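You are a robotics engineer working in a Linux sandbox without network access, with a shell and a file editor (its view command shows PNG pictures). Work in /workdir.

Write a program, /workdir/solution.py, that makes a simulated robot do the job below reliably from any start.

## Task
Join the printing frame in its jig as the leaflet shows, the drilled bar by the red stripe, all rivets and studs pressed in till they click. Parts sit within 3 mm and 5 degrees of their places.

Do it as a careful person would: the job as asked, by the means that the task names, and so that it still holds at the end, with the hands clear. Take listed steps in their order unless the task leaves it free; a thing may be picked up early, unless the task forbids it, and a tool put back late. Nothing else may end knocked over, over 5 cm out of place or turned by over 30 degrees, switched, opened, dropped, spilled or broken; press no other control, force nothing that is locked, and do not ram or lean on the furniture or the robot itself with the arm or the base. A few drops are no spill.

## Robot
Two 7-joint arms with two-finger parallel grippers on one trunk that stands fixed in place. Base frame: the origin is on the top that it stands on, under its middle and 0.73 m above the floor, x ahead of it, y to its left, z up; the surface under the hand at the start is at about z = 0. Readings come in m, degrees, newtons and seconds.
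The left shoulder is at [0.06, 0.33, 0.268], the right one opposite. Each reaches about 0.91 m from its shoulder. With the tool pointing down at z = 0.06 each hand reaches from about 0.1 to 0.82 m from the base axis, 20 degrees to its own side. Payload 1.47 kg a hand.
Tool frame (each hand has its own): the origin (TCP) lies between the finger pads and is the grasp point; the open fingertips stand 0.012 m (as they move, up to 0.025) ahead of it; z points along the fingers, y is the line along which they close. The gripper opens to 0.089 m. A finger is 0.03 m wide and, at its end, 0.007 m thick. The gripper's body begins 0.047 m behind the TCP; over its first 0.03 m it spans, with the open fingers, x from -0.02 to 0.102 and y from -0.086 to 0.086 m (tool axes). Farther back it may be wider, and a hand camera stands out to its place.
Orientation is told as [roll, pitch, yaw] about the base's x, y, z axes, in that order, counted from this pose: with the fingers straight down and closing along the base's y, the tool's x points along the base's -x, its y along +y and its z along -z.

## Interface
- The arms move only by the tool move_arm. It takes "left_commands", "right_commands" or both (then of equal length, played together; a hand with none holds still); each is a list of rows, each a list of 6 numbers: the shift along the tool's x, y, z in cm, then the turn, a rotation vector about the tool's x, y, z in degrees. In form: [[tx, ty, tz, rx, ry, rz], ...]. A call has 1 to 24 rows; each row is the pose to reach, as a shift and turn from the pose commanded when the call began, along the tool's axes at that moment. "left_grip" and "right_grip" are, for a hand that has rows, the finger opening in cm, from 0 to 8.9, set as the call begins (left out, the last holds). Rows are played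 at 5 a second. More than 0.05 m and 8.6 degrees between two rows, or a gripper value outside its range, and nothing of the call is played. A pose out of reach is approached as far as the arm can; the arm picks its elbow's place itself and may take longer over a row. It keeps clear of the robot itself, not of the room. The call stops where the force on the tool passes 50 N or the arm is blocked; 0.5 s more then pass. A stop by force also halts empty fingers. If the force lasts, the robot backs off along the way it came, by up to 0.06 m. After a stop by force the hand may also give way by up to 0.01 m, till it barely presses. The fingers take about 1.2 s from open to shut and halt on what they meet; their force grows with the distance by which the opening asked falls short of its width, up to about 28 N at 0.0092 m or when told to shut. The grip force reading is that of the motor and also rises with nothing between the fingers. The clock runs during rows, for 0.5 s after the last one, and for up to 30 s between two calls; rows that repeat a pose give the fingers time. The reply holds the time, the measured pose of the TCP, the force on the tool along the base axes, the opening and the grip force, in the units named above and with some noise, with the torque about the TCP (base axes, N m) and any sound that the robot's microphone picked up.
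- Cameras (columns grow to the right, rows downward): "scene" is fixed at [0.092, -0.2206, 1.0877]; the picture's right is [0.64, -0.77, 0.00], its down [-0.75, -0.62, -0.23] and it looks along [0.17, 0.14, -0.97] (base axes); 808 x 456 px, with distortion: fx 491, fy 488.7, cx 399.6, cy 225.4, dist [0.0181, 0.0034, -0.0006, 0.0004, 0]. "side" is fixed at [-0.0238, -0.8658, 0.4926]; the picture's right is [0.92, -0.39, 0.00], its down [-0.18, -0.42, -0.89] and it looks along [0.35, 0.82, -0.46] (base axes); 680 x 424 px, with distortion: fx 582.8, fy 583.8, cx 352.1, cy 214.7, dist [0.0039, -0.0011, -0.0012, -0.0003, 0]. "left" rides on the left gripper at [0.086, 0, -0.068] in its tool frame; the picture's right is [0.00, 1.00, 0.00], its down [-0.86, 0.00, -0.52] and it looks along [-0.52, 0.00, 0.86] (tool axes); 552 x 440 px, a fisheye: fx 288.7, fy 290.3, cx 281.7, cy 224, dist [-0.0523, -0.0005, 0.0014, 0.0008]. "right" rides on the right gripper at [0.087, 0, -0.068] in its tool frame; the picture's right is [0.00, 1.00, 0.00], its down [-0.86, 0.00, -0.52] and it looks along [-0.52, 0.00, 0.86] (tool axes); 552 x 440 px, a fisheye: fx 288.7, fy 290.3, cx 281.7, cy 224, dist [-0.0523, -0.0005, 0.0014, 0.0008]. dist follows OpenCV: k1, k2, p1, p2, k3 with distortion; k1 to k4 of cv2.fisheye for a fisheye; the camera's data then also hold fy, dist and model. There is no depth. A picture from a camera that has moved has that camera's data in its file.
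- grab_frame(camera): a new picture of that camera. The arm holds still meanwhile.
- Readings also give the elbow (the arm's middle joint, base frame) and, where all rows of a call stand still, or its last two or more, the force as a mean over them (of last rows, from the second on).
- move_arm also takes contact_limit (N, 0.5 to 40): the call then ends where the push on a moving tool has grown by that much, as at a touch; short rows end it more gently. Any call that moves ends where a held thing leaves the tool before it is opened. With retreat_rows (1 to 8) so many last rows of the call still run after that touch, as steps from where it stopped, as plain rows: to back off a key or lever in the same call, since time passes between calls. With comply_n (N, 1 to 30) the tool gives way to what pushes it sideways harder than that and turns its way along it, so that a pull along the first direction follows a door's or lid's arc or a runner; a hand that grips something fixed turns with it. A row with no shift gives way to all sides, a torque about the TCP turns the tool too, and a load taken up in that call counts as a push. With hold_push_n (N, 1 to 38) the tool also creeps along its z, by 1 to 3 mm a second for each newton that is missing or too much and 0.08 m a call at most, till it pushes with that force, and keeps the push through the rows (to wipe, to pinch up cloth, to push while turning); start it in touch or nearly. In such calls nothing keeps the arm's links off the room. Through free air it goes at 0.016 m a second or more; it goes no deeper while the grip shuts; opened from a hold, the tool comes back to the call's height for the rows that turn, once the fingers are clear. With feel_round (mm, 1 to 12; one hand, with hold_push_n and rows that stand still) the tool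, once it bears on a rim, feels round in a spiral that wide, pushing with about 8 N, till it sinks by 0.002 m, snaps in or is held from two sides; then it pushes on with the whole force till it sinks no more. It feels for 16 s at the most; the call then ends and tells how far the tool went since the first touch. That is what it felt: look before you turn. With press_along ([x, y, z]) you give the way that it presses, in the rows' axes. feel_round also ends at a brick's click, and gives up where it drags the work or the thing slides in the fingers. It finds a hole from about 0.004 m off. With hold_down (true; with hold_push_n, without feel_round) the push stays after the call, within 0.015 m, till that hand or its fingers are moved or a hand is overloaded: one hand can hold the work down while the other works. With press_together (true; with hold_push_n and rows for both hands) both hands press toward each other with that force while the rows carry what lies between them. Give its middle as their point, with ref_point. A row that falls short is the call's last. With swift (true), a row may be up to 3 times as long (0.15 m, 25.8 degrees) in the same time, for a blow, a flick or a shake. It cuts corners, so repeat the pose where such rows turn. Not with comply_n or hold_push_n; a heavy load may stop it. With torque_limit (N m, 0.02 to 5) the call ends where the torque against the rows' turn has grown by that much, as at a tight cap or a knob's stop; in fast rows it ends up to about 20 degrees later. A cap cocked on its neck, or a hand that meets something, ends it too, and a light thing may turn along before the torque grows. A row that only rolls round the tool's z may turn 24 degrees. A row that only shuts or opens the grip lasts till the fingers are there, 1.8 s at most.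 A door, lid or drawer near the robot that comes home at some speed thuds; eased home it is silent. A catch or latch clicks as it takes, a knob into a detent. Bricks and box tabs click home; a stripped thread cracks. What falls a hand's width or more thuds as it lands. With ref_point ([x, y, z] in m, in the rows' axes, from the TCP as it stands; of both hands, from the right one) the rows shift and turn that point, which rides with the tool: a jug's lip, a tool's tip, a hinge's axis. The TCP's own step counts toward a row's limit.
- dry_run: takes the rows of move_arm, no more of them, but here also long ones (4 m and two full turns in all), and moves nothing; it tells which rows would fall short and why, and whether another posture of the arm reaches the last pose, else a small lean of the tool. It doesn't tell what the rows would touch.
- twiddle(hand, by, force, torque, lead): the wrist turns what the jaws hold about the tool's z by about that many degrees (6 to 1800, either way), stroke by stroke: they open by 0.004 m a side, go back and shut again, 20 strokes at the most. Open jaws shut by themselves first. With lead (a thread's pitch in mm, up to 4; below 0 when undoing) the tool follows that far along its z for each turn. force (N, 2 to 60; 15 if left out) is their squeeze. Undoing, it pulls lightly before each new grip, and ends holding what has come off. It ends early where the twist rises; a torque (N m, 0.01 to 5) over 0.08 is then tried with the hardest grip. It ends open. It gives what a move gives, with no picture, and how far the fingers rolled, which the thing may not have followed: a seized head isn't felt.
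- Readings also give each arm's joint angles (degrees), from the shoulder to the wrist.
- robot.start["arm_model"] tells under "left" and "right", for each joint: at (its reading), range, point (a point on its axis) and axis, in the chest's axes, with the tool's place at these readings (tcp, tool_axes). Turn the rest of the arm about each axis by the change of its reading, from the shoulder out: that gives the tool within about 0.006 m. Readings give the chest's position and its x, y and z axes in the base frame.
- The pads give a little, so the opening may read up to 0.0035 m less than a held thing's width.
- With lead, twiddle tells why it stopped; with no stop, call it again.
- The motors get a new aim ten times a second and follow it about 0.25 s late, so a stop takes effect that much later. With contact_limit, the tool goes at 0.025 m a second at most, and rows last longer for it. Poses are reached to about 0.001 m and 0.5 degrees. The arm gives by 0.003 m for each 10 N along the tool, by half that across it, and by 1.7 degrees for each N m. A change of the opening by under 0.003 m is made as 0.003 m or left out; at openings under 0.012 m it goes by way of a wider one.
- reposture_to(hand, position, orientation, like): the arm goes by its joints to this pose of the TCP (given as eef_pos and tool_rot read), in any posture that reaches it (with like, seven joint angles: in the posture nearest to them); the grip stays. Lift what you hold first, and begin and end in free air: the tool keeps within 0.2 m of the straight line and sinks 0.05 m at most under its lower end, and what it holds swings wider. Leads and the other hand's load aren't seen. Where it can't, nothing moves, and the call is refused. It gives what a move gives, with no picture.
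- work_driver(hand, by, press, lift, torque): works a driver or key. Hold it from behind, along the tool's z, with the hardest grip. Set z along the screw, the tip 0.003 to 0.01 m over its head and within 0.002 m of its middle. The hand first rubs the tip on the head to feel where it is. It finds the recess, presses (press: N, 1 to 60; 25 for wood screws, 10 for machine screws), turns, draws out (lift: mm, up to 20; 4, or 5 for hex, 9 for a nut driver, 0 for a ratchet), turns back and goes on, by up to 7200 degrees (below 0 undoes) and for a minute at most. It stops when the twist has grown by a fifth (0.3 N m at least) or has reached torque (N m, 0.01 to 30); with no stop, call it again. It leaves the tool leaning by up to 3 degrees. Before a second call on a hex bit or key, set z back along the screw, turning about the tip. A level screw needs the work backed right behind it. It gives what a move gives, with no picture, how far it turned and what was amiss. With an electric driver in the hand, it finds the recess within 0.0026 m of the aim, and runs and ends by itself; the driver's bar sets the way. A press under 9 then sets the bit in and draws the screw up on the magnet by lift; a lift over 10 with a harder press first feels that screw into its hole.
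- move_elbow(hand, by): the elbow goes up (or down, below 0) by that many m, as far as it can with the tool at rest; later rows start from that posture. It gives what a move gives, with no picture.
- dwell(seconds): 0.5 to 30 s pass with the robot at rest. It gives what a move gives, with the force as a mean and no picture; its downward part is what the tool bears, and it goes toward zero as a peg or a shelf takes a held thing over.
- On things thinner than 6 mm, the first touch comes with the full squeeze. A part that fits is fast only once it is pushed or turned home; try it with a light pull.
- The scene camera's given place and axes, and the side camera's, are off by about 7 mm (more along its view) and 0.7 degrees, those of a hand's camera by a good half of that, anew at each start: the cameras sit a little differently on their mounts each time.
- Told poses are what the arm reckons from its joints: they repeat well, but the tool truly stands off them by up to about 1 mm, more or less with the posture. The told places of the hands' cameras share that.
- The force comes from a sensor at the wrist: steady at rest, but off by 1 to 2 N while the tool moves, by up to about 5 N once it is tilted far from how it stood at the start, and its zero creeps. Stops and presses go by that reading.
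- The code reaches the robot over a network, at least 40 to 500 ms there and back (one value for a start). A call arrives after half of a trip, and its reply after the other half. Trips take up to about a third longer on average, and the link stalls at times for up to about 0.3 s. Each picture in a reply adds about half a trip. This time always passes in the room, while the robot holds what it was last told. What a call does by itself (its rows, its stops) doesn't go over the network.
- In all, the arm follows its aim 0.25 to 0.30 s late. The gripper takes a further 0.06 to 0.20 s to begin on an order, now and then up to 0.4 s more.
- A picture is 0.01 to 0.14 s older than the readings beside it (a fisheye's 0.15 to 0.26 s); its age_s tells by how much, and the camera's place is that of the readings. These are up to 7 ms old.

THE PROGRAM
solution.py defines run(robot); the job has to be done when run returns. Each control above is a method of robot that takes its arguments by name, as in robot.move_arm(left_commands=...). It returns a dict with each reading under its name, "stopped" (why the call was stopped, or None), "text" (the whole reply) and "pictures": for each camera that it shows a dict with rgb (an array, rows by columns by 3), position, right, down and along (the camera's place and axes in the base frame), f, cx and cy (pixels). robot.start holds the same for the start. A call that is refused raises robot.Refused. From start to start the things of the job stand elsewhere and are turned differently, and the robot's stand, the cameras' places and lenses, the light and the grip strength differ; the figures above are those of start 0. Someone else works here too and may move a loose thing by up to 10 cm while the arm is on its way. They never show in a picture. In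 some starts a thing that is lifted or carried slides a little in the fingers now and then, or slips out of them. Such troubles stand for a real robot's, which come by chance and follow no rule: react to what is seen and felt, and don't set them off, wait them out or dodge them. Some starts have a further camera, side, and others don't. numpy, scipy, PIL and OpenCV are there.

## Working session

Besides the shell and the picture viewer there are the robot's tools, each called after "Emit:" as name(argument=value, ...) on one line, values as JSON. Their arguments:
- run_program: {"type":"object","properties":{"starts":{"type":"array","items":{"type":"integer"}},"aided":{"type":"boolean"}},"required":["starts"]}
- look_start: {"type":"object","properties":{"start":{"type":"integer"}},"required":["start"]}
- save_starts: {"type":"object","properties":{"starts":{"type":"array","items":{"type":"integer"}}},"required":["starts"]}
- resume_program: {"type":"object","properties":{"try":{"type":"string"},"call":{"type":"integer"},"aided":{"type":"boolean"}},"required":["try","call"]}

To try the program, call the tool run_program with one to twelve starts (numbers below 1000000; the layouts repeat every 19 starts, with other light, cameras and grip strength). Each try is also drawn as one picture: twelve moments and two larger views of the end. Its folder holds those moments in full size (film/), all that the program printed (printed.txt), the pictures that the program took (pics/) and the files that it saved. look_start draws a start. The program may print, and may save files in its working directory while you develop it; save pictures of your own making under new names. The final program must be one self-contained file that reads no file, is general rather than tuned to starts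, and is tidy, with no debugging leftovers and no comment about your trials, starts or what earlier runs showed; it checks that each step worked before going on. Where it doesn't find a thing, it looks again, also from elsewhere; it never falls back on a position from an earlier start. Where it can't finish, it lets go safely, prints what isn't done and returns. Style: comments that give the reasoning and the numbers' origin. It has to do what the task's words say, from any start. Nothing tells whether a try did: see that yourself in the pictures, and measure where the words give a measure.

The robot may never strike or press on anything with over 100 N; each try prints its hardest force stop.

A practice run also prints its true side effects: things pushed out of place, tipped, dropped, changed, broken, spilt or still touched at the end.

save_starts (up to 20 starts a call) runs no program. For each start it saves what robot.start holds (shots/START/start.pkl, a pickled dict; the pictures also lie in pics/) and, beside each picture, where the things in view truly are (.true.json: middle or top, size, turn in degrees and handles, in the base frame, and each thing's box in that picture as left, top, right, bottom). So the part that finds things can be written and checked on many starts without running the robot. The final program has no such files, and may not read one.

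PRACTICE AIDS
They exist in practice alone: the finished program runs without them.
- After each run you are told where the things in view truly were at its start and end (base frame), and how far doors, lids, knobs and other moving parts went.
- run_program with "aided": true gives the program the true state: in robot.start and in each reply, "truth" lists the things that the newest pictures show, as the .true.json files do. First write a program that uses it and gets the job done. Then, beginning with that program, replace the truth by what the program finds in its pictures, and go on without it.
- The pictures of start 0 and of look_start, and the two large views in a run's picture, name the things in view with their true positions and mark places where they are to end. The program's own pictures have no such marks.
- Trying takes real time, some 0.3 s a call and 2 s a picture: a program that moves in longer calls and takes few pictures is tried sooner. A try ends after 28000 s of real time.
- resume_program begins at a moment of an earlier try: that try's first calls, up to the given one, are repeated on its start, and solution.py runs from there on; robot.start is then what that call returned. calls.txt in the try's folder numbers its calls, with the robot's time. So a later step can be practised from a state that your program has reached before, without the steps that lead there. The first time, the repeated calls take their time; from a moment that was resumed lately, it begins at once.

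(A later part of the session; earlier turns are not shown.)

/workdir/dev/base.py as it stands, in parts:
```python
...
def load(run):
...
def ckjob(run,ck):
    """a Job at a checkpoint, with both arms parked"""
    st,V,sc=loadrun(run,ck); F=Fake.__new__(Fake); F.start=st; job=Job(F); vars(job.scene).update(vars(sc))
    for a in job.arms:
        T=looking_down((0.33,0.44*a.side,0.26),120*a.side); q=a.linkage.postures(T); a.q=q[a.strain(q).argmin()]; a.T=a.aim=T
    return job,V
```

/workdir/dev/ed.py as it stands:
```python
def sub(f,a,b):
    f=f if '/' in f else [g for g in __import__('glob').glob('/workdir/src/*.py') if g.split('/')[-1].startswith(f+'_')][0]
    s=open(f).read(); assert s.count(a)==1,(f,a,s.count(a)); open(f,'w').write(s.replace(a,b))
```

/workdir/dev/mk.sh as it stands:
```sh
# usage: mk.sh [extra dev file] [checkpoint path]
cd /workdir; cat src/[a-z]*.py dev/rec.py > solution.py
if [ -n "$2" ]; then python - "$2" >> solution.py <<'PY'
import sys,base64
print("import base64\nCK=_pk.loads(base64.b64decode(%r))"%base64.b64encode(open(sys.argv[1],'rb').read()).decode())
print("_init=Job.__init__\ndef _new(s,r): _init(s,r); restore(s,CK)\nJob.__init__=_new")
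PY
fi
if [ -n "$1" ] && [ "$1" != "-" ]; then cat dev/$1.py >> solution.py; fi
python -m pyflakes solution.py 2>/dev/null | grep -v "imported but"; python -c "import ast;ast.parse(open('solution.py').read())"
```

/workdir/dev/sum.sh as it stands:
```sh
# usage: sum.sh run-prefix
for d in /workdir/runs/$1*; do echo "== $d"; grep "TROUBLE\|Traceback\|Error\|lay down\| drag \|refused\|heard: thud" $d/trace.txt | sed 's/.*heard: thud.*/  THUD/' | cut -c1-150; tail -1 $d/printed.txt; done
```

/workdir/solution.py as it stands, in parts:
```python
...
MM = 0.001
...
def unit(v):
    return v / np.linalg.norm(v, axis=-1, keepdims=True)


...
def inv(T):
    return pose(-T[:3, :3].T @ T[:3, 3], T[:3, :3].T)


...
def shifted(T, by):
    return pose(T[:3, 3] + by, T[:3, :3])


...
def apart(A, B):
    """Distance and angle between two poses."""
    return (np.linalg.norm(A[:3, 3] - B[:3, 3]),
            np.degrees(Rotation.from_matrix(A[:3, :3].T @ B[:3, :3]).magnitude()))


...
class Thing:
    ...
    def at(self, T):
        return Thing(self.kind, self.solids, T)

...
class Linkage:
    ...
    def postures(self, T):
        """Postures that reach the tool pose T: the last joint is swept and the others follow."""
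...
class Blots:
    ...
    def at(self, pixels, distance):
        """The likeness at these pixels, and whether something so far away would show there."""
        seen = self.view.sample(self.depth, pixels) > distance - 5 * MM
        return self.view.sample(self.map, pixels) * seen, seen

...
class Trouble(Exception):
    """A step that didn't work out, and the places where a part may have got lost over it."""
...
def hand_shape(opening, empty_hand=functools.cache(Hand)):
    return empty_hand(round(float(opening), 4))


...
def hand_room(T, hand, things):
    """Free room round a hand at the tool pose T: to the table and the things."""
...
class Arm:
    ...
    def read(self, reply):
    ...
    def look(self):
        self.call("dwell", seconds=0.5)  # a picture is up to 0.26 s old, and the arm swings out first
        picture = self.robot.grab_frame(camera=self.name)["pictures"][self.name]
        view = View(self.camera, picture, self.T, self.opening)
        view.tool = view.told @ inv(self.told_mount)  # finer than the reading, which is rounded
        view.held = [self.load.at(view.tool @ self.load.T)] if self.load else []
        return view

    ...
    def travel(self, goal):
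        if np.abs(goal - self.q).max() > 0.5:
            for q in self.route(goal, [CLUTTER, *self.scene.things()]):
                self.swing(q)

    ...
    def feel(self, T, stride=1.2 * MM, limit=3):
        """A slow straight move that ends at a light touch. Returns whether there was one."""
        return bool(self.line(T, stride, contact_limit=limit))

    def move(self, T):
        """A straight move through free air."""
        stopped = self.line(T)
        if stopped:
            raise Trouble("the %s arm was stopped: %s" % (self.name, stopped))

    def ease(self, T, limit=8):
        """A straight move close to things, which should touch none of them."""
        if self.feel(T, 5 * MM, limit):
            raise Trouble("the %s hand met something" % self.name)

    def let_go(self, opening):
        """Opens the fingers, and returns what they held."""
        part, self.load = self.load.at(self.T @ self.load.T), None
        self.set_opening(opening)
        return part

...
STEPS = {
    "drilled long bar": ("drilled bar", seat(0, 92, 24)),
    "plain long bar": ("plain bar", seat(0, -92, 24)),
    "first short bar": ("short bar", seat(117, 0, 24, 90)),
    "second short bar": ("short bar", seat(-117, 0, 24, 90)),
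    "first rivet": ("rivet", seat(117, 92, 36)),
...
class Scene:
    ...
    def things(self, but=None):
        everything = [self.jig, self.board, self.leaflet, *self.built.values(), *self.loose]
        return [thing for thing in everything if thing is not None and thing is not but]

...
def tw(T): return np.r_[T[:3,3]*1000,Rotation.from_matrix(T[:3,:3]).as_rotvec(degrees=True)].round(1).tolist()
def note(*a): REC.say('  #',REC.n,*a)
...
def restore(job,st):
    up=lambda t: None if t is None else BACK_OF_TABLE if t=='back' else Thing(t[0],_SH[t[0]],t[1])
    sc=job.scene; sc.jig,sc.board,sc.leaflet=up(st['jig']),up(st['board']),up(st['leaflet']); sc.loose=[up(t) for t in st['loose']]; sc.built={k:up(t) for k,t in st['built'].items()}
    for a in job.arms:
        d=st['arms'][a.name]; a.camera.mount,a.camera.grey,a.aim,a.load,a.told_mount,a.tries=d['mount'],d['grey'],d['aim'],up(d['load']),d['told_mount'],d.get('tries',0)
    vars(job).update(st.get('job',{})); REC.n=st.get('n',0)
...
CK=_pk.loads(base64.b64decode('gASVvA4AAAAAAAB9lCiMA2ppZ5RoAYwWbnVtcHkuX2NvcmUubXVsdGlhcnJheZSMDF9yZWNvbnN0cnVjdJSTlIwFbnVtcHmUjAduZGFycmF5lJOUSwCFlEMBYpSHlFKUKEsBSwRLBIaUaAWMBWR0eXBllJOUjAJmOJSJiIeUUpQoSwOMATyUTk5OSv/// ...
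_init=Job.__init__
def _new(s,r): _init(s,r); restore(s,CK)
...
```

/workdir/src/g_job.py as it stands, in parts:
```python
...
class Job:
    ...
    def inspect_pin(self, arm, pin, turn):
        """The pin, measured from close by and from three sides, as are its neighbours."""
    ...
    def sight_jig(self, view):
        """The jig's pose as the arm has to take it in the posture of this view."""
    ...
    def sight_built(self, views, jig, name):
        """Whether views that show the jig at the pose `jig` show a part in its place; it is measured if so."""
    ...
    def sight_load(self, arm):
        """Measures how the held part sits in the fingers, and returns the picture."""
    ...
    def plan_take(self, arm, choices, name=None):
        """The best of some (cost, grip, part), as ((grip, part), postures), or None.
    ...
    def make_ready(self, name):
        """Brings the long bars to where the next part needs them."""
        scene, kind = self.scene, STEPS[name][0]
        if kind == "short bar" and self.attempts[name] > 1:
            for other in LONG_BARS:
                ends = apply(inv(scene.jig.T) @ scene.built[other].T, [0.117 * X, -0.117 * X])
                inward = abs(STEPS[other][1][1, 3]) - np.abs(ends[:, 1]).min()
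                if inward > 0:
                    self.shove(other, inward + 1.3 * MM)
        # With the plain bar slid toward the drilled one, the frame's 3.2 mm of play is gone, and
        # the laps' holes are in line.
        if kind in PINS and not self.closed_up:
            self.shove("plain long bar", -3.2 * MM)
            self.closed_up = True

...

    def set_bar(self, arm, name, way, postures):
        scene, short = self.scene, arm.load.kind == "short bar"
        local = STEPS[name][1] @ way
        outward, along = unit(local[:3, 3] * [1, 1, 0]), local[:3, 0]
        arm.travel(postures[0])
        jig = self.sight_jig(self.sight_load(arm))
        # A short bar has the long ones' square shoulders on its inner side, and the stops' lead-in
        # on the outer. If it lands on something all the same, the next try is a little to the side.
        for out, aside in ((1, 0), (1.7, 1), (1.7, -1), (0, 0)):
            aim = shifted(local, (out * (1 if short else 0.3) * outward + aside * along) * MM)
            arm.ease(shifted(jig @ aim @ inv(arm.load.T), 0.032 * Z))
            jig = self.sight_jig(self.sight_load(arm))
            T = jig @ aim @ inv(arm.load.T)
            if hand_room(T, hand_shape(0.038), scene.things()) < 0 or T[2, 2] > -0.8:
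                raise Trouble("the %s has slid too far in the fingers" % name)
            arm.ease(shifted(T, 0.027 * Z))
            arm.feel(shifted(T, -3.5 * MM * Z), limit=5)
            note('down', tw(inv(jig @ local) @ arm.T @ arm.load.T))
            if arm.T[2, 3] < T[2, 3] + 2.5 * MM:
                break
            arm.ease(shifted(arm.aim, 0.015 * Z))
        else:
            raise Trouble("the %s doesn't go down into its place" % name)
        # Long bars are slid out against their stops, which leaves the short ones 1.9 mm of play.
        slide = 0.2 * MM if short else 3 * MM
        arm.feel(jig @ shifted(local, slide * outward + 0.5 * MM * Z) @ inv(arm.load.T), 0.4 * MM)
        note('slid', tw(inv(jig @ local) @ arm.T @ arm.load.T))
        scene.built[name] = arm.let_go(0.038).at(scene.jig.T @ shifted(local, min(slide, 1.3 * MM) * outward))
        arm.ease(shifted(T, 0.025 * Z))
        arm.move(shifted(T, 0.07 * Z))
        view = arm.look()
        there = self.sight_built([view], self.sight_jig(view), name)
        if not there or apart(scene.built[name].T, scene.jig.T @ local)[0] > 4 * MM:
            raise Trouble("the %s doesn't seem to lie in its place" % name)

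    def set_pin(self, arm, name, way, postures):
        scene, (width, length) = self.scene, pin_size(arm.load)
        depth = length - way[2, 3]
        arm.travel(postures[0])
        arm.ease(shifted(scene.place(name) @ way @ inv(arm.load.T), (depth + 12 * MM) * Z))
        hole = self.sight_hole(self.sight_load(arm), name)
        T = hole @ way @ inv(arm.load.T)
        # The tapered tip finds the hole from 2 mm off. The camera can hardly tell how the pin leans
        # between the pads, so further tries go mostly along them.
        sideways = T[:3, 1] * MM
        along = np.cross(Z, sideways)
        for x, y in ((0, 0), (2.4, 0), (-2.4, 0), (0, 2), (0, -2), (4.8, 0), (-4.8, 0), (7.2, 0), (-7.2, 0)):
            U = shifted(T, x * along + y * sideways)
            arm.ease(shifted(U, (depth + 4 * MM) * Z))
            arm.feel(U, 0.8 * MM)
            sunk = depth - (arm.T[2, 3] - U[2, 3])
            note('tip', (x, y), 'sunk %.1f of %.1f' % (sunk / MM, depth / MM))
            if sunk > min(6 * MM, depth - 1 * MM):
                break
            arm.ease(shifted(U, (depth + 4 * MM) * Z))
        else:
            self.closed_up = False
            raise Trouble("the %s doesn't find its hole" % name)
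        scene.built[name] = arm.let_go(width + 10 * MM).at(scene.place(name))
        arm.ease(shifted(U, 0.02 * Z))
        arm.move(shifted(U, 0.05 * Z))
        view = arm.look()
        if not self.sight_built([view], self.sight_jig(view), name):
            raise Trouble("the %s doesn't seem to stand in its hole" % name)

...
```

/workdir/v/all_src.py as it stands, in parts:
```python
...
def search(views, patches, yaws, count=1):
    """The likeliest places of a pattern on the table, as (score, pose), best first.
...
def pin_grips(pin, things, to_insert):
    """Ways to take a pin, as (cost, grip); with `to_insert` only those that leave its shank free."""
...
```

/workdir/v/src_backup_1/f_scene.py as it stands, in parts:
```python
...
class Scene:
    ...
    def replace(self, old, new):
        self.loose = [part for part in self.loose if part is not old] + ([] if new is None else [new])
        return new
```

```bash
cd /workdir && for d in runs/010* runs/011*; do echo -n "$d: "; grep "===== .*bar\| down \[" $d/trace.txt | grep -v "lay down" | sed -E 's/.*===== ([a-z]+) ([a-z]+) bar ([0-9]+).*/|\1\3/; s/.*down \[([-0-9.]+), ([-0-9.]+), ([-0-9.]+),.*/(\1 \2 \3)/' | tr '\n' ' ' | sed -E 's/(\|[a-z]+[0-9]+ )+(\|[a-z]+[0-9]+ )/\2/g' | cut -c1-420; echo; done; grep -h "# [0-9]* built .* bar" runs/011*/trace.txt | awk '{print $4,$5,$7}' | tr -d '[,' | awk '{k=$1" "$2; n[k]++; s[k]+=$3; q[k]+=$3*$3} END{for(k in n) print k,n[k],s[k]/n[k],sqrt(q[k]/n[k])}'
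```

```text
runs/010_start6: |drilled1 (0.6 0.6 -0.2) |plain1 (0.7 0.3 -0.8) |first1 (0.6 -1.1 -0.9) |second1 (0.6 0.5 -1.0) 

runs/010_start7: |drilled1 (0.3 0.6 -1.0) |plain1 (-0.2 -0.8 -1.0) |first2 (-0.1 -1.6 -1.0) |second2 (0.1 0.1 -0.8) 

runs/011_start1: |drilled1 (0.4 0.6 -0.3) |plain1 (0.0 0.4 0.3) |first1 (-0.6 0.9 1.5) |second2 (0.3 0.4 -1.1) 

runs/011_start12: |drilled1 (0.4 0.1 1.2) |plain1 (0.4 0.5 -0.9) |first1 (-0.1 -0.9 -0.5) |second16 

runs/011_start13: |drilled1 (-0.6 -1.2 -0.6) |plain1 (-0.5 -0.1 -1.6) |first1 (-0.0 -1.0 9.8) (1.2 -2.2 10.2) (-1.1 -2.1 -0.3) |second1 (0.3 -0.6 13.8) (1.4 1.2 17.0) (-0.2 -0.0 14.5) (-0.2 -0.7 -0.8) 

runs/011_start14: |drilled1 (0.2 0.1 -0.5) |plain1 (0.0 -0.5 3.7) (0.5 0.1 14.2) (-1.0 -0.5 2.0) |first1 (0.1 -0.7 11.5) (0.9 -1.0 10.3) (-1.6 -0.8 21.7) (-0.6 0.8 11.3) |first2 (-0.6 -0.8 10.2) (0.7 -0.9 10.2) (-1.3 -1.4 21.4) (0.0 0.5 11.1) |first4 (0.3 0.5 4.0) (1.7 0.8 -0.6) |second1 (0.4 -1.3 -1.0) 

runs/011_start15: |drilled1 (-0.0 0.5 0.3) |plain1 (-0.1 0.4 -1.0) |first1 (0.2 -0.6 -0.8) |second1 (-0.5 -0.8 11.8) (1.2 -1.5 0.2) 

runs/011_start17: |drilled1 (0.1 0.4 0.0) |plain1 (-0.3 -0.1 7.2) (0.2 -0.2 12.1) (-1.3 0.1 4.3) (-0.0 0.0 0.3) |first1 (-0.4 0.7 -0.2) |second1 (-0.0 -0.8 9.4) (1.0 -1.1 10.7) (-1.0 -1.1 -0.0) 

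runs/011_start18: |drilled1 (-0.3 -0.3 0.1) |plain1 (-0.4 0.3 -0.9) |first1 (-0.3 0.5 -0.5) |second1 (-0.4 0.2 2.1) 

runs/011_start2: |drilled1 (-0.7 -0.6 -0.9) |plain1 (-0.3 -0.0 -1.5) |first1 (-0.2 0.7 -1.2) |second1 (0.7 -0.6 0.2) 

runs/011_start4: |drilled1 (0.4 -0.1 -0.3) |plain1 (0.6 -0.2 -1.3) |first1 (-0.3 -0.6 -0.5) |second1 (0.3 0.5 -1.2) 

runs/011_start5: |drilled1 (-0.5 0.2 0.3) |plain16 

runs/011_start8: |drilled1 (1.0 -0.1 3.5) (0.9 -0.9 -0.4) |plain2 (0.6 -0.2 -1.6) |first1 (-0.4 0.7 -1.0) |second1 (-0.3 -0.6 -0.7) 

runs/011_start9: |drilled1 (0.9 -0.9 -0.3) |plain1 (0.1 0.8 9.7) (1.5 0.6 -0.9) |first1 (0.0 -0.0 -1.1) |second1 (0.1 -0.9 -1.3) 

second short 77 0.375325 0.558872
drilled long 123 -0.100813 0.556995
first short 80 0.44125 0.548293
plain long 92 -0.0141304 0.487117
```

```bash
cd /workdir && python - <<'EOF'
exec(open('dev/ed.py').read())
s=open('src/g_job.py').read()
a=s.index("    def set_bar("); b=s.index("    def set_pin(")
s=s[:a]+'''    def set_bar(self, arm, name, way, postures):
        scene, short = self.scene, arm.load.kind == "short bar"
        local = STEPS[name][1] @ way
        arm.travel(postures[0])
        arm.ease(shifted(self.sight_jig(self.sight_load(arm)) @ local @ inv(arm.load.T), 0.032 * Z))
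        jig = self.sight_jig(self.sight_load(arm))
        T = jig @ local @ inv(arm.load.T)
        if hand_room(T, hand_shape(0.038), scene.things()) < 0 or T[2, 2] > -0.8:
            raise Trouble("the %s has slid too far in the fingers" % name)
        outward = jig[:3, :3] @ unit(local[:3, 3] * [1, 1, 0])
        self.lower_bar(arm, T, outward)
        # Long bars are slid out against their stops, which leaves the short ones 1.9 mm of play.
        # A short bar is slid to the middle, and takes a long one along that is too far its way.
        slide = (0.2 if short else 2.3) * MM
        arm.feel(shifted(T, slide * outward + 0.5 * MM * Z), 0.5 * MM, 8)
        note('slid', tw(inv(jig @ local) @ arm.T @ arm.load.T))
        place = shifted(scene.jig.T @ local, min(slide, 1.3 * MM) * outward)
        scene.built[name] = arm.let_go(0.038).at(place)
        arm.ease(shifted(T, 0.025 * Z))
        arm.move(shifted(T, 0.07 * Z))
        view = arm.look()
        if not self.sight_built([view], self.sight_jig(view), name) or apart(scene.built[name].T, place)[0] > 4 * MM:
            raise Trouble("the %s doesn't seem to lie in its place" % name)

    def lower_bar(self, arm, T, outward):
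        """Lowers the held bar to the tool pose T, and feels for the gap if it lands on something.

        A long bar has room on its inner side. A short one has the long ones' shoulders there, and
        lands on them 12 mm too high, or 24 mm if it is off lengthwise too. Between those heights
        it can only be on the lead-in of the stops.
        """
        short = arm.load.kind == "short bar"
        out, height = (1 if short else -1.5) * MM, 0.027
        for aside in (0, 0, 1.4, -1.4, 2.8, -2.8):
            U = shifted(T, out * outward + aside * MM * np.cross(Z, outward))
            arm.ease(shifted(U, height * Z))
            arm.feel(shifted(U, -4.5 * MM * Z), limit=8)
            height = arm.T[2, 3] - T[2, 3]
            note('down', 'out %.1f aside %.1f' % (out / MM, aside), np.round((arm.T[:3, 3] - T[:3, 3]) @ np.array([outward, np.cross(Z, outward), Z]).T / MM, 1))
            if height < 5 * MM:
                return
            arm.ease(shifted(U, (height + 2 * MM) * Z - 1 * MM * outward))
            if short and height < 13 * MM:
                arm.feel(shifted(arm.aim, 3.5 * MM * outward), 0.3 * MM)
                out = (arm.aim - T)[:3, 3] @ outward + 0.4 * MM  # that much more squares it to both stops
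            elif short:
                out += 1 * MM if height > 19 * MM else -0.7 * MM
            height += 2 * MM
        raise Trouble("the %s doesn't go down into its place" % arm.load.kind)

'''+s[b:]
open('src/g_job.py','w').write(s)
sub('g','''        if kind == "short bar" and self.attempts[name] > 1:''','''        if kind == "short bar":''')
sub('g','''                if inward > 0:
''','''                if inward > (0.7 * MM if self.attempts[name] == 1 else 0):
''')
s=open('dev/mk.sh').read()
s=s.replace('''def _new(s,r): _init(s,r); restore(s,CK)''','''def _new(s,r):\\n    r.start=dict(r.start,pictures={h:r.r.grab_frame(camera=h)['pictures'][h] for h in ('left','right')}); _init(s,r); restore(s,CK)''')
open('dev/mk.sh','w').write(s)
EOF
sh dev/mk.sh - runs/011_start14/ck_331.pkl; tail -5 solution.py | cut -c1-200
```

```text
CK=_pk.loads(base64.b64decode('gASVvA4AAAAAAAB9lCiMA2ppZ5RoAYwWbnVtcHkuX2NvcmUubXVsdGlhcnJheZSMDF9yZWNvbnN0cnVjdJSTlIwFbnVtcHmUjAduZGFycmF5lJOUSwCFlEMBYpSHlFKUKEsBSwRLBIaUaAWMBWR0eXBllJOUjAJmOJSJiIeUU
_init=Job.__init__
def _new(s,r):
    r.start=dict(r.start,pictures={h:r.r.grab_frame(camera=h)['pictures'][h] for h in ('left','right')}); _init(s,r); restore(s,CK)
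Job.__init__=_new
```

Emit:
resume_program(try="011_start14", call=331)

```text
start 14: the program ran to its end; ended at 1040 s after 265 calls; force stops 0; side effects: none; picture: runs/013_start14/film.png
truly, at the start (base frame, m): frame jig middle [0.318, -0.082, 0.015], turned 92.0 degrees; short bar middle [0.352, 0.303, 0.021], turned -4.0 degrees; drilled long bar middle [0.348, 0.245, 0.021], turned -4.0 degrees; short bar middle [0.345, 0.187, 0.021], turned -4.0 degrees; plain long bar middle [0.341, 0.13, 0.021], turned -4.0 degrees; black push rivet middle [0.333, -0.309, 0.028], turned -89.0 degrees; black push rivet middle [0.324, -0.414, 0.011], turned -87.0 degrees; black push rivet middle [0.378, -0.245, 0.007], turned -135.0 degrees; black push rivet middle [0.343, -0.478, 0.007], turned -92.0 degrees; red register stud middle [0.463, -0.307, 0.036], turned -89.0 degrees; red register stud middle [0.464, -0.367, 0.036], turned -89.0 degrees; frame leaflet middle [0.646, -0.033, 0.133], turned -96.0 degrees; rivet board middle [0.399, -0.338, 0.017], turned -89.0 degrees; timber board middle [0.349, 0.216, 0.009], turned -94.0 degrees
truly, at the end (base frame, m): frame jig middle [0.318, -0.082, 0.015], turned 92.0 degrees; short bar middle [0.322, -0.199, 0.024], turned -178.0 degrees; drilled long bar middle [0.226, -0.084, 0.024], turned -88.0 degrees; short bar middle [0.314, 0.036, 0.024], turned -178.0 degrees; plain long bar middle [0.41, -0.079, 0.024], turned 92.0 degrees; black push rivet middle [0.222, 0.033, 0.031], turned -56.0 degrees; black push rivet middle [0.406, 0.038, 0.031], turned 165.0 degrees; black push rivet middle [0.413, -0.195, 0.031], turned -27.0 degrees; black push rivet middle [0.23, -0.201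, 0.031], turned -15.0 degrees; red register stud middle [0.227, -0.134, 0.039], turned 64.0 degrees; red register stud middle [0.224, -0.034, 0.039], turned -2.0 degrees; rivet board middle [0.399, -0.338, 0.017], turned -89.0 degrees; timber board middle [0.349, 0.216, 0.009], turned -94.0 degrees
The frame is joined.
```

```bash
cd /workdir; sh dev/sum.sh 013; grep "take \|width \|# [0-9]* pin\|below\|=====" runs/013_start14/trace.txt | cut -c1-200 | head -40; grep -n "def lower_bar" src/g_job.py
```

```text
== /workdir/runs/013_start14
  # 350 lay down [460.0, -510.0, 7.6] [ 0.49  0.85 -0.21] fall 0.0 tool [ 0.02 -0.01 -1.  ]
  # 457 lay down [310.0, -510.0, 10.8] [ 0.49 -0.85 -0.21] fall 3.1 tool [-0.12  0.17 -0.98]
  [refused reposture_to: it found no way there; nothing moved]
The frame is joined.
  # 331 ===== second rivet 1 t=573
  # 340 pin [374.8, -242.0, 7.0] -> [374.3, -242.6, 7.1] [ 0.82 -0.53 -0.21] [0.52 0.63]
  # 340 take rivet [-4.9, 3.0, 19.8] [ 0.57 -0.79  0.21] opening 41.2 tool [ 0.  0. -1.]
  # 345 below [-0.3  0.7  0. ] [0.0, 0.0, -0.0] support 0.43
  # 348 width 16.6 of 30.2
  # 358 ===== second rivet 2 t=637
  # 367 pin [460.1, -510.3, 6.9] -> [459.9, -507.0, 7.4] [ 0.98  0.04 -0.2 ] [0.86 0.87]
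  # 367 take rivet [-7.6, 0.0, 24.1] [-0.91  0.    0.41] opening 26.7 tool [ 0.21  0.01 -0.98]
  # 372 below [-0.   0.1  0.1] [0.0, -0.0, 0.0] support 0.77
  # 375 width 15.5 of 15.7
  # 398 ===== third rivet 1 t=708
  # 407 pin [348.7, -475.7, 7.2] -> [348.2, -475.5, 7.3] [-0.84 -0.5  -0.21] [0.87 0.86]
  # 407 take rivet [-7.6, 0.0, 24.1] [-0.91  0.    0.41] opening 26.7 tool [-0.18 -0.1  -0.98]
  # 412 below [-0.  -0.1  0.1] [-0.0, 0.0, 0.1] support 0.79
  # 415 width 15.9 of 15.7
  # 438 ===== fourth rivet 1 t=775
  # 447 pin [328.8, -418.6, 8.9] -> [328.6, -418.3, 9.2] [-0.69  0.68  0.25] [0.75 0.65]
  # 447 take rivet [10.5, 5.6, 21.7] [ 0. -1. -0.] opening 41.7 tool [-0.18  0.18 -0.97]
  # 452 below [-0.2 -0.2  0.1] [0.0, 0.0, -0.1] support 0.78
  # 455 width 30.7 of 30.7
  # 465 ===== fourth rivet 2 t=826
  # 474 pin [310.0, -509.8, 10.9] -> [312.1, -510.8, 7.3] [ 0.47 -0.86 -0.21] [0.85 0.84]
  # 474 take rivet [-7.6, -0.0, 24.1] [-0.91 -0.    0.41] opening 26.7 tool [ 0.1  -0.19 -0.98]
  # 479 below [0.3 0.  0.1] [-0.0, -0.0, 0.0] support 0.73
  # 482 width 15.5 of 15.7
  # 506 ===== first stud 1 t=895
  # 515 pin [465.3, -367.2, 32.5] -> [464.6, -367.2, 31.7] [ 0. -0. -1.] [0.82 0.  ]
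  # 515 take stud [0.0, -0.0, 27.1] [-0. -0.  1.] opening 30.8 tool [ 0. -0. -1.]
  # 520 below [-0.2 -0.3 -0.1] [-0.0, 0.0, -0.0] support 0.74
  # 523 width 20.0 of 19.8
  # 544 ===== second stud 1 t=957
  # 553 pin [464.2, -307.1, 32.5] -> [463.6, -307.0, 32.1] [ 0. -0. -1.] [0.81 0.  ]
  # 553 take stud [-0.0, 0.0, 27.1] [-0. -0.  1.] opening 30.8 tool [ 0. -0. -1.]
  # 558 below [-0.  -0.1 -0.1] [-0.0, 0.0, 0.0] support 0.78
  # 561 width 19.6 of 19.8
  # 582 ===== last look 1 t=1021
497:    def lower_bar(self, arm, T, outward):
```

```bash
cd /workdir && grep -c refused runs/011*/trace.txt; grep -B3 -A6 "refused" runs/011_start18/trace.txt | grep -v "dwel\|picture" | cut -c1-200 | head -50; echo ------; grep -B3 -A12 "refused" runs/011_start13/trace.txt | grep -v "dwel\|picture" | cut -c1-200 | head -50
```

```text
runs/011_start1/trace.txt:0
runs/011_start12/trace.txt:0
runs/011_start13/trace.txt:1
runs/011_start14/trace.txt:0
runs/011_start15/trace.txt:4
runs/011_start17/trace.txt:1
runs/011_start18/trace.txt:18
runs/011_start2/trace.txt:5
runs/011_start4/trace.txt:0
runs/011_start5/trace.txt:0
runs/011_start8/trace.txt:0
runs/011_start9/trace.txt:1
  [181 move r t=347/428 p=[284.7, -221.7, 53.8] r=[0.0, -12.2, 83.4] F=[0.4, 0.4, 0.3] w=15.6/28 q=[11, 2, -5, 150, -153, -28, -101] {'contact_limit': 30} ] err=[0.3, -0.3, -0.4, -0.0, 0.0, 0.1]
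  [182 move r t=348/429 p=[283.8, -222.2, 99.2] r=[0.0, -12.2, 83.4] F=[-0.3, 0.5, -0.1] w=15.6/28 q=[12, -5, -3, 147, -160, -36, -90]  ] err=[-0.6, -0.8, 0.0, -0.0, 0.0, 0.1]
  [183 repo r t=350/432 p=[283.2, -222.3, 269.4] r=[-0.1, -12.2, 83.6] F=[-0.1, 0.0, 0.4] w=15.6/28 q=[11, -20, 1, 130, -167, -66, -76] dq=1  ]
  [refused reposture_to: it found no way there; nothing moved]
  [refused reposture_to: it found no way there; nothing moved]
  [184 repo r t=352/435 p=[473.5, -32.5, 327.5] r=[36.5, -43.4, -5.9] F=[-0.6, 0.6, 0.2] w=15.6/28 q=[19, -10, 3, 122, -131, -21, -26] dq=6  ]
  [refused reposture_to: it found no way there; nothing moved]
  [refused reposture_to: it found no way there; nothing moved]
  # 184 TROUBLE a move of the right arm is refused: it found no way there; nothing moved
  # 184 ===== first rivet 2 t=352
  [refused reposture_to: it found no way there; nothing moved]
  [refused reposture_to: it found no way there; nothing moved]
  [refused reposture_to: it found no way there; nothing moved]
  [185 repo r t=354/440 p=[492.1, 1.9, 357.2] r=[57.4, -28.2, -36.3] F=[-0.6, -0.1, 0.2] w=15.6/28 q=[21, -10, 4, 124, -111, -11, -16] dq=4  ]
  [186 repo r t=356/441 p=[508.2, 17.6, 376.0] r=[64.8, -6.2, -56.9] F=[-0.2, 0.9, 0.5] w=15.6/28 q=[25, -10, 5, 125, -98, -1, 2] dq=1  ]
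  [refused reposture_to: it found no way there; nothing moved]
  [187 repo r t=357/442 p=[518.4, 16.8, 377.4] r=[62.2, 16.2, -75.5] F=[-0.5, 0.6, 0.3] w=15.6/28 q=[27, -10, 7, 126, -82, 9, 16] dq=1  ]
  [188 repo r t=358/444 p=[517.5, 7.7, 360.6] r=[49.5, 34.6, -100.6] F=[-0.6, 0.6, 0.2] w=15.6/28 q=[28, -10, 9, 127, -66, 19, 31] dq=1  ]
  [189 repo r t=362/447 p=[319.7, -18.6, 210.4] r=[0.0, 5.1, 145.1] F=[0.2, -0.1, 0.2] w=15.6/28 q=[39, -12, 13, 132, -3, 59, 88] dq=1  ]
  [192 repo r t=366/453 p=[310.4, 2.2, 210.2] r=[0.0, 5.0, -95.1] F=[0.1, 0.0, 0.2] w=15.6/28 q=[42, -12, 10, 134, 6, 54, -37] dq=2  ]
--
  [304 move r t=572/675 p=[264.7, -508.8, 54.0] r=[-0.3, 56.2, 177.2] F=[-0.7, 0.0, 0.1] w=15.6/28 q=[-68, 40, -26, 170, -79, -76, -26] {'contact_limit': 30} ] err=[0.2, 0.0, 0.4, 0.2, 0.1, 0.0]
  [305 move r t=573/676 p=[264.7, -508.8, 99.1] r=[-0.3, 56.2, 177.2] F=[-0.5, 0.1, 0.1] w=15.6/28 q=[-64, 24, -35, 172, -89, -70, -14]  ] err=[0.2, 0.0, 0.5, 0.2, 0.1, 0.0]
  [306 repo r t=575/679 p=[265.0, -509.5, 269.3] r=[-0.1, 56.3, 177.5] F=[-0.1, 0.3, 0.1] w=15.6/28 q=[-62, -26, -31, 157, -126, -58, 57] dq=0  ]
  [refused reposture_to: it found no way there; nothing moved]
  [refused reposture_to: it found no way there; nothing moved]
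  [307 repo r t=577/682 p=[439.4, -568.1, 326.7] r=[-22.7, 58.7, 136.2] F=[-0.7, 0.6, 0.3] w=15.6/29 q=[-45, -20, -13, 147, -91, -31, 79] dq=1  ]
  [refused reposture_to: it found no way there; nothing moved]
  [308 repo r t=579/684 p=[523.3, -537.9, 354.4] r=[-41.8, 52.2, 111.5] F=[-0.6, 0.3, 0.2] w=15.6/28 q=[-36, -17, -5, 141, -75, -18, 91] dq=2  ]
  [309 repo r t=580/685 p=[589.3, -467.1, 365.2] r=[-51.9, 37.9, 96.5] F=[-0.3, 0.6, 0.1] w=15.6/28 q=[-30, -15, 7, 137, -56, -5, 101] dq=1  ]
  [310 repo r t=583/688 p=[395.9, 89.7, 286.3] r=[0.0, -21.9, 76.2] F=[-0.2, -0.2, -0.4] w=15.6/28 q=[10, -3, 37, 117, 16, 47, 142] dq=7  ]
  [311 repo r t=584/690 p=[396.6, 89.7, 116.2] r=[0.0, -22.1, 76.0] F=[-0.3, -0.2, 0.1] w=15.6/28 q=[11, 15, 38, 130, 4, 18, 148] dq=0  ]
  [312 move r t=586/692 p=[396.5, 89.5, 88.6] r=[0.0, -22.0, 76.0] F=[-0.5, -0.1, 0.5] w=15.6/28 q=[14, 19, 35, 131, 1, 14, 149] {'contact_limit': 8} ] err=[0.2, -0.3, 0.3, 0.0, -0.0, 0.0]
--
  [347 move r t=651/761 p=[231.2, -390.9, 61.9] r=[-6.0, 0.1, 93.5] F=[0.1, -0.2, -0.3] w=31.7/28 q=[-51, -14, 20, 162, -162, -27, -141] {'contact_limit': 30} ] err=[-0.1, -0.5, -0.3, -0.1, -0.1, -0.2
  [348 move r t=652/762 p=[231.3, -390.6, 107.0] r=[-6.0, 0.1, 93.5] F=[0.2, -0.2, -0.3] w=31.7/28 q=[-54, -23, 21, 159, -161, -39, -142]  ] err=[-0.0, -0.2, -0.2, -0.1, -0.1, -0.2]
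  # 348 lay down [250.0, -510.0, 7.9] [ 0.49 -0.85 -0.21] fall 0.2 tool [-0.04  0.1  -0.99]
  [refused reposture_to: it found no way there; nothing moved]
  [refused reposture_to: it found no way there; nothing moved]
  [349 repo r t=655/766 p=[377.5, -422.1, 138.5] r=[-27.8, -19.3, 42.5] F=[-0.4, 0.0, -0.2] w=31.7/28 q=[-48, -22, 12, 160, -122, -18, -125] dq=0  ]
  [refused reposture_to: it found no way there; nothing moved]
  [350 repo r t=656/767 p=[409.1, -475.3, 161.1] r=[-25.8, -32.1, 13.1] F=[0.0, 0.2, 0.2] w=31.7/28 q=[-44, -22, 7, 159, -106, -8, -113] dq=4  ]
  [351 repo r t=658/769 p=[405.4, -531.9, 170.6] r=[-14.3, -39.0, -22.9] F=[0.2, 0.1, 0.3] w=31.7/28 q=[-40, -22, 2, 161, -82, 4, -110] dq=2  ]
  [352 repo r t=660/771 p=[261.6, -512.4, 88.3] r=[-6.1, 1.7, -144.6] F=[-0.1, -0.5, -0.2] w=31.7/28 q=[-31, -21, -14, 162, -3, 44, -77] dq=1  ]
  [353 move r t=662/773 p=[261.0, -511.8, 48.3] r=[-5.8, 1.8, -144.3] F=[0.0, 0.0, 0.2] w=31.7/28 q=[-30, -13, -15, 164, -1, 34, -79] {'contact_limit': 8} ] err=[-0.1, -0.2, -0.0, -0.1, -0.2, 0.1]
  [354 move r t=667/778 p=[261.2, -512.1, 28.7] r=[-5.9, 1.8, -144.3] F=[0.4, -0.2, 0.1] w=31.7/28 q=[-28, -8, -16, 164, 1, 29, -81] {'contact_limit': 3} ] err=[0.1, -0.5, 0.4, -0.1, -0.1, 0.1]
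  # 354 at 0.3514478798362364
--
  [375 move r t=704/807 p=[245.5, -500.8, 53.8] r=[-0.1, -12.4, -59.8] F=[0.2, 0.0, -0.1] w=15.6/27 q=[-27, -4, -5, 154, 162, -20, 45] {'contact_limit': 30} ] err=[0.8, -0.3, -0.4, -0.3, -0.0, -0.1]
  [376 move r t=705/810 p=[245.0, -500.8, 99.2] r=[0.2, -12.1, -59.8] F=[0.5, 0.6, -0.2] w=15.6/28 q=[-25, -11, -9, 151, 166, -30, 37]  ] err=[0.3, -0.3, -0.0, 0.2, -0.1, 0.0]
------
  [319 move r t=559/661 p=[424.8, -248.4, 54.3] r=[0.1, -11.9, 59.4] F=[-0.5, -0.1, 0.3] w=15.6/28 q=[4, -1, 7, 154, 26, 21, 108] {'contact_limit': 30} ] err=[-0.3, -0.0, 0.2, -0.1, 0.2, -0.1]
  [320 move r t=560/662 p=[425.1, -248.8, 99.7] r=[0.1, -11.9, 59.4] F=[-0.5, 0.2, -0.1] w=15.6/28 q=[3, -10, 7, 153, 21, 30, 113]  ] err=[-0.0, -0.4, 0.6, -0.1, 0.2, -0.1]
  [321 repo r t=561/664 p=[424.8, -249.0, 149.5] r=[0.1, -11.9, 59.5] F=[-0.5, -0.4, 0.1] w=15.6/28 q=[2, -17, 7, 150, 18, 40, 116] dq=0  ]
  [refused reposture_to: it found no way there; nothing moved]
  [322 repo r t=564/668 p=[418.0, -82.9, 136.4] r=[-35.1, -9.4, 175.7] F=[-0.8, 0.2, 0.0] w=15.6/28 q=[10, -1, 11, 140, 53, 46, -11] dq=3  ]
  [323 repo r t=568/672 p=[403.5, 85.8, 161.2] r=[0.2, 65.7, -79.3] F=[-0.3, 0.1, -0.2] w=15.6/28 q=[14, 15, 20, 129, 89, 54, -138] dq=2  ]
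  [324 repo r t=569/673 p=[403.4, 85.7, 112.1] r=[0.3, 66.2, -79.2] F=[-0.6, -0.1, 0.3] w=15.6/28 q=[12, 23, 21, 128, 91, 52, -146] dq=0  ]
  [325 move r t=570/675 p=[403.1, 85.8, 83.3] r=[0.2, 66.2, -79.4] F=[-0.5, 0.0, 0.2] w=15.6/28 q=[13, 27, 21, 126, 93, 51, -150] {'contact_limit': 8} ] err=[-0.1, 0.1, 0.1, 0.2, -0.0, -0.1]
  # 327 in hand [-0.6 -0.  -0.4] [-0.0, -0.0, -0.0] support 0.47
  # 327 jig [-0.1, -0.6, 0.3, -0.0, -0.1, -0.1] support 0.75
  # 327 built drilled long bar [0.0, 1.0, -0.0, -0.0, -0.0, -180.0] support 0.43
  # 327 built second short bar [0.6, 1.0, -0.0, 0.0, -0.0, 0.1] support 0.84
  # 327 hole [[-0.6, 1.0, -12.1], [-1.1, 0.6, -0.0]]
  [328 move r t=573/679 p=[403.7, 87.0, 75.5] r=[0.1, 66.2, -79.4] F=[-0.7, -0.3, 0.2] w=15.6/28 q=[13, 29, 21, 126, 93, 51, -151] {'contact_limit': 8} ] err=[0.2, -0.2, -0.2, 0.2, -0.1, 0.0]
```

```bash
cd /workdir && grep -B12 -A3 " drag " runs/011_start13/trace.txt | grep "#" | cut -c1-200; grep -A60 " drag " runs/011_start13/trace.txt | grep "# [0-9]* pin\|take\|=====" | cut -c1-200| head; echo; grep -n "TROUBLE" runs/011_start4/trace.txt runs/011_start18/trace.txt; grep -B22 -A40 "TROUBLE.*stand in its hole" runs/011_start4/trace.txt | grep -v "dwel" | grep "#\|picture" | cut -c1-200
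```

```text
  # 384 ===== first stud 1 t=670
  # 393 board [0.2, 1.0, 0.0, -0.0, -0.3, 0.1] support 0.78
  # 393 pin [385.2, -405.9, 30.7] -> [384.7, -405.8, 31.1] [ 0.  0. -1.] [0.76 0.  ]
  # 393 drag [394.4, -393.3, 75.1] [-15. -26.   0.] [0.71 0.71 0.  ]
  # 400 ===== first stud 2 t=704
  # 409 pin [377.2, -418.8, 31.1] -> [384.8, -406.2, 31.3] [ 0. -0. -1.] [0.73 0.  ]
  # 409 take stud [-0.0, 0.0, 27.1] [-0. -0.  1.] opening 30.8 tool [ 0. -0. -1.]

runs/011_start4/trace.txt:442:  # 295 TROUBLE a rivet isn't where it was
runs/011_start4/trace.txt:542:  # 348 TROUBLE the fourth rivet doesn't seem to stand in its hole
runs/011_start4/trace.txt:579:  # 367 TROUBLE the fourth rivet doesn't click in
runs/011_start18/trace.txt:283:  # 184 TROUBLE a move of the right arm is refused: it found no way there; nothing moved
runs/011_start18/trace.txt:764:  # 488 TROUBLE the second stud doesn't find its hole
  [341 picture 72 right]
  # 341 in hand [-0.2  0.  -0.1] [-0.0, 0.0, -0.0] support 0.36
  # 341 jig [0.2, 0.3, 0.1, 0.0, -0.0, 0.0] support 0.78
  # 341 built plain long bar [-0.0, 0.8, -0.0, -0.0, -0.0, -0.1] support 0.91
  # 341 built first short bar [0.3, -0.3, -0.0, 0.0, -0.0, 0.4] support 0.74
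  # 341 hole [[-0.0, 0.7, -12.1], [0.9, 0.3, -0.0]]
  # 343 tip (0, 0) sunk 12.0 of 15.7
  [348 picture 73 right]
  # 348 jig [0.8, 0.4, 0.5, 0.1, -0.0, -0.1] support 0.71
  # 348 built fourth rivet [-0.3, 0.1, 1.7, -0.0, -0.2, 0.0] support 0.15
  # 348 TROUBLE the fourth rivet doesn't seem to stand in its hole
  # 348 ===== fourth rivet 3 t=679
  [351 picture 74 right]
  [354 picture 75 right]
  [357 picture 76 right]
  # 357 built drilled long bar [-0.6, 0.6, -0.0, 0.0, 0.0, -0.1] support 0.92
  # 357 built plain long bar [0.0, 0.7, -0.0, -0.0, -0.0, -0.0] support 0.93
  # 357 built first short bar [0.2, -0.5, -0.0, 0.0, -0.0, 0.3] support 0.82
  # 357 built second short bar [0.4, 1.0, -0.0, 0.0, 0.0, -0.1] support 0.80
  # 357 built first rivet [-0.3, 0.4, 0.3, -0.3, -0.1, 0.0] support 0.57
  # 357 built second rivet [-0.8, 0.5, 0.6, -0.3, -0.5, -0.0] support 0.51
  # 357 built third rivet [-0.5, 0.5, 0.6, -0.3, -0.3, -0.0] support 0.56
  # 357 built fourth rivet [-0.6, 0.4, 7.3, -0.1, -0.3, -0.0] support 0.51
  [361 picture 77 right]
  # 361 jig [-0.4, 0.2, -0.5, 0.1, -0.2, -0.0] support 0.81
  # 361 built plain long bar [-0.4, 0.8, -0.0, -0.0, -0.0, 0.0] support 0.92
  # 361 built first short bar [0.8, -0.4, -0.0, 0.0, -0.0, 0.3] support 0.91
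  # 361 hole [[-0.4, 0.9, -12.1], [0.8, 0.8, -0.0]]
  # 363 touch [0.4 0.1 9.7]
  # 364 pressed 20 False [1.5 1.6 9.3] [-4.1 -3.4 20. ]
  # 365 pressed 38 False [2.3 1.8 9.1] [-11.2  -6.   36.4]
  # 366 pressed 38 False [2.5 1.9 9.1] [-9.4 -7.  37.7]
  # 367 TROUBLE the fourth rivet doesn't click in
  # 367 ===== fourth rivet 4 t=716
```

```bash
cd /workdir && sed -n 579,660p runs/011_start4/trace.txt | grep  "#\|hold_push" | cut -c1-260 | head -40; echo; grep -h "tip (\|touch \[\|pressed" runs/011*/trace.txt runs/013*/trace.txt | grep "tip (" | awk '{d=$(NF)-$(NF-2); if (d>1.2) print}' | head -40; grep -h "touch \[" runs/011*/trace.txt | tr -d '[]' | awk '{printf "%s ", $NF}'; echo; sed -n 700,765p runs/011_start18/trace.txt | grep "#" | cut -c1-200
```

```text
  # 367 TROUBLE the fourth rivet doesn't click in
  # 367 ===== fourth rivet 4 t=716
  # 376 built drilled long bar [-0.6, 0.4, -0.0, 0.0, -0.0, -0.1] support 0.90
  # 376 built plain long bar [-0.2, 0.2, -0.0, -0.0, -0.0, -0.1] support 0.82
  # 376 built first short bar [0.3, -0.2, -0.0, 0.0, -0.0, 0.1] support 0.83
  # 376 built second short bar [0.4, 1.0, -0.0, 0.0, 0.0, -0.1] support 0.78
  # 376 built first rivet [-0.1, 0.4, 0.2, -0.2, -0.1, 0.0] support 0.57
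  # 376 built second rivet [-0.9, 0.4, 0.4, -0.2, -0.5, 0.0] support 0.58
  # 376 built third rivet [-0.6, 0.4, 0.4, -0.2, -0.3, -0.0] support 0.52
  # 376 built fourth rivet [-0.7, -1.1, 7.0, 0.5, -0.3, -0.0] support 0.37
  # 380 jig [-0.0, -0.4, 0.7, 0.3, 0.1, -0.0] support 0.78
  # 380 built plain long bar [-1.0, 0.4, -0.0, -0.0, -0.0, -0.1] support 0.83
  # 380 built first short bar [0.2, 0.4, -0.0, 0.0, -0.0, 0.3] support 0.78
  # 380 hole [[-1.0, 0.3, -12.1], [0.0, 0.2, -0.0]]
  # 382 touch [ 0.3 -0.1  9.2]
  [383 move r t=748/824 p=[267.2, -177.3, 70.3] r=[-0.2, -0.2, 0.1] F=[-5.1, -6.3, 20.4] w=0.0/21 q=[29, -25, 9, 170, 6, 35, -148] {'hold_push_n': 20} heard: snap] err=[0.0, 0.0, 0.0, 0.0, 0.0, 0.0]
  # 383 pressed 20 True [1.  0.6 0.1] [-5.1 -6.3 20.4]
  # 384 ===== first stud 1 t=749
  # 393 board [0.0, -0.1, -0.3, 0.3, -0.1, -0.0] support 0.87
  # 393 pin [438.5, -388.0, 32.1] -> [438.3, -388.2, 31.8] [ 0. -0. -1.] [0.87 0.  ]
  # 393 take stud [-0.0, -0.0, 27.1] [-0. -0.  1.] opening 30.8 tool [ 0. -0. -1.]
  # 398 below [-0.4 -0.2 -0. ] [-0.0, 0.0, -0.0] support 0.79
  # 401 width 20.2 of 19.8
  # 407 in hand [-0.3 -0.  -0.3] [0.0, 0.3, 0.0] support 0.68
  # 407 jig [-0.2, 0.0, 0.1, 0.0, -0.0, -0.0] support 0.77
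  # 407 built drilled long bar [-0.6, 0.5, -0.0, 0.0, -0.0, -0.1] support 0.90
  # 407 hole [[-0.6, 0.5, -0.0]]
  # 409 tip (0, 0) sunk 11.2 of 11.5
  # 414 jig [-0.2, -0.0, 0.0, -0.1, -0.0, -0.0] support 0.79
  # 414 built first stud [-0.7, 0.2, 0.0, -0.2, -0.2, -0.0] support 0.74
  # 418 jig [0.3, -0.5, 0.5, 0.0, -0.1, -0.0] support 0.77
  # 418 built drilled long bar [-0.6, 1.0, -0.0, 0.0, -0.0, -0.0] support 0.87

  # 218 tip (0, 0) sunk 2.1 of 18.5
  # 221 tip (2.4, 0) sunk 0.7 of 18.5
  # 425 tip (0, 0) sunk 3.1 of 11.5
  # 428 tip (2.4, 0) sunk 1.1 of 11.5
  # 469 tip (0, 0) sunk 1.6 of 11.5
  # 472 tip (2.4, 0) sunk 1.5 of 11.5
  # 318 tip (0, 0) sunk 12.8 of 18.5
  # 194 tip (0, 0) sunk 13.2 of 18.5
  # 411 tip (0, 0) sunk 2.9 of 11.5
  # 414 tip (2.4, 0) sunk 2.6 of 11.5
  # 244 tip (0, 0) sunk 6.8 of 12.1
  # 463 tip (0, 0) sunk 3.1 of 11.5
  # 466 tip (2.4, 0) sunk 1.3 of 11.5
  # 469 tip (-2.4, 0) sunk 4.4 of 11.5
  # 472 tip (0, 2) sunk 1.6 of 11.5
  # 475 tip (0, -2) sunk 1.3 of 11.5
  # 478 tip (4.8, 0) sunk 1.8 of 11.5
  # 481 tip (-4.8, 0) sunk 1.6 of 11.5
  # 484 tip (7.2, 0) sunk 1.7 of 11.5
  # 487 tip (-7.2, 0) sunk 1.5 of 11.5
  # 343 tip (0, 0) sunk 12.0 of 15.7
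  # 194 tip (0, 0) sunk 17.1 of 18.5
2.1 0.8 2.6 1.8 1.2 1.2 2. 2.3 1.6 2.6 1.5 2. 1.4 1.7 1.8 2.2 1.6 1.3 1.9 1.9 1.8 3. 2. 1.4 1.1 1.6 1.6 0.6 1.3 1.3 0.5 1.3 2.3 2.5 0.3 2.3 1.4 1.9 1.9 0.8 0.8 9.7 9.2 1.1 1.3 1.9 1.1 0.7 2.3 0.6 1.7 2.2 1.6 1.3 1.5 1.8 2.3 
  # 447 board [0.1, -0.3, 0.3, -0.0, 0.4, 0.0] support 0.77
  # 447 pin [355.2, -294.0, 33.0] -> [355.3, -293.9, 32.5] [ 0.  0. -1.] [0.81 0.  ]
  # 447 take stud [-0.0, 0.0, 27.1] [-0. -0.  1.] opening 30.8 tool [ 0.  0. -1.]
  # 452 below [-0.2 -0.3 -0.1] [-0.0, -0.0, -0.0] support 0.74
  # 455 width 20.0 of 19.8
  # 461 in hand [-0.2 -0.  -0.2] [-0.0, 0.2, -0.0] support 0.56
  # 461 jig [-0.1, -0.0, 0.6, 0.2, 0.1, -0.1] support 0.82
  # 461 built drilled long bar [0.7, 0.9, 0.0, 0.0, -0.0, 180.0] support 0.82
  # 461 hole [[0.7, 0.9, 0.0]]
  # 463 tip (0, 0) sunk 3.1 of 11.5
  # 466 tip (2.4, 0) sunk 1.3 of 11.5
  # 469 tip (-2.4, 0) sunk 4.4 of 11.5
  # 472 tip (0, 2) sunk 1.6 of 11.5
  # 475 tip (0, -2) sunk 1.3 of 11.5
  # 478 tip (4.8, 0) sunk 1.8 of 11.5
  # 481 tip (-4.8, 0) sunk 1.6 of 11.5
  # 484 tip (7.2, 0) sunk 1.7 of 11.5
  # 487 tip (-7.2, 0) sunk 1.5 of 11.5
  # 488 TROUBLE the second stud doesn't find its hole
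  # 488 ===== second stud 2 t=895
```

```bash
cd /workdir && grep "picture" runs/011_start13/trace.txt | grep "\[38[5-9]\|\[39[0-3]"; cat > dev/t21.py <<'EOF'
exec(open('/workdir/dev/base.py').read())
job,V=ckjob('011_start13',384); sc=job.scene; arm=job.right
views=[v for v in V if 384<v.n<=393]
arm.inspect=lambda *a:views; job.use=lambda a:a
pin=job.inspect_pin(arm,[p for p in sc.loose if p.kind=='stud'][0],0); oth=sc.things(but=pin)
print([(t.kind,tw(t.T)) for t in sc.loose], tw(sc.board.T))
for ins in (True,False):
    G=[(c,g,pin) for c,g in pin_grips(pin,oth,ins)]
    print(ins,len(G),[round(1000*hand_room(g.T,hand_shape(g.opening),oth),1) for c,g,_ in G][:10], bool(job.plan_take(arm,G,'first stud' if ins else None)))
EOF
python dev/t21.py
```

```text
  [387 picture 74 right]
  [390 picture 75 right]
  [393 picture 76 right]
board [ 0.17  1.04  0.01 -0.01 -0.33  0.1 ] support 0.78
pin [ 385.19 -405.9    30.73] -> [ 384.69 -405.81   31.1 ] [ 0.  0. -1.] [0.76 0.  ]
[('stud', array([ 384.69, -405.81,   31.1 ,    0.  ,   -0.  ,   -0.  ])), ('stud', array([ 414.66, -353.46,   30.64,   -0.  ,    0.  ,    0.  ]))] [ 342.83 -347.84   -0.89    0.03   -0.24   60.8 ]
True 0 [] False
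False 0 [] False
```

```bash
cd /workdir && python - <<'EOF'
import re,glob,numpy as np
from scipy.spatial.transform import Rotation as R
D=np.diag([-1,1,-1.]); rows={'rivet':[],'stud':[]}
def p(l):
    g=lambda k:np.array(eval(re.search(k+r'=(\[.*?\])',l).group(1)))
    return g(' p'),g(' r'),g(' F'),g(' err') if 'err=' in l else None
for f in glob.glob('runs/01[013]*/trace.txt'):
    L=open(f).read().split('\n')
    for i,l in enumerate(L):
        m=re.search(r'===== \w+ (\w+)',l)
        if m: kind=m.group(1)
        if 'tip (' in l:
            a,b=p(L[i-2]),p(L[i-1]); A=R.from_euler('xyz',b[1],degrees=True).as_matrix()@D
            y=A[:,1]; x=np.cross([0,0,1],y); dF=b[2]-a[2]
            s=re.search(r'tip \((.*)\) sunk (\S+) of (\S+)',l)
            if s.group(1)=='0, 0': rows[kind].append((dF@x,dF@y,dF[2],float(s.group(2)),float(s.group(3)),np.degrees(np.arcsin(A[2,0])),b[3][:3]@x,b[3][:3]@y))
np.set_printoptions(precision=1,suppress=True,linewidth=150)
for k,v in rows.items():
    v=np.array(v); print(k,len(v),'mean',v.mean(0),'sd',v.std(0)); print(v[np.argsort(v[:,5])][np.abs(v[np.argsort(v[:,5])][:,0])>0.9])
EOF
```

```text
rivet 51 mean [-0.   0.   0.2 12.4 14.  39.9  0.  -0.1] sd [ 0.3  0.2  0.4  4.2  3.  34.4  0.3  0.2]
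[[ 1.2  0.2 -0.1  6.8 12.1 66.3  0.1 -0.7]]
stud 23 mean [ 0.  -0.   0.1  9.8 11.5  0.1 -0.   0. ] sd [0.2 0.3 0.3 3.3 0.  0.3 0.3 0.2]
[]
```

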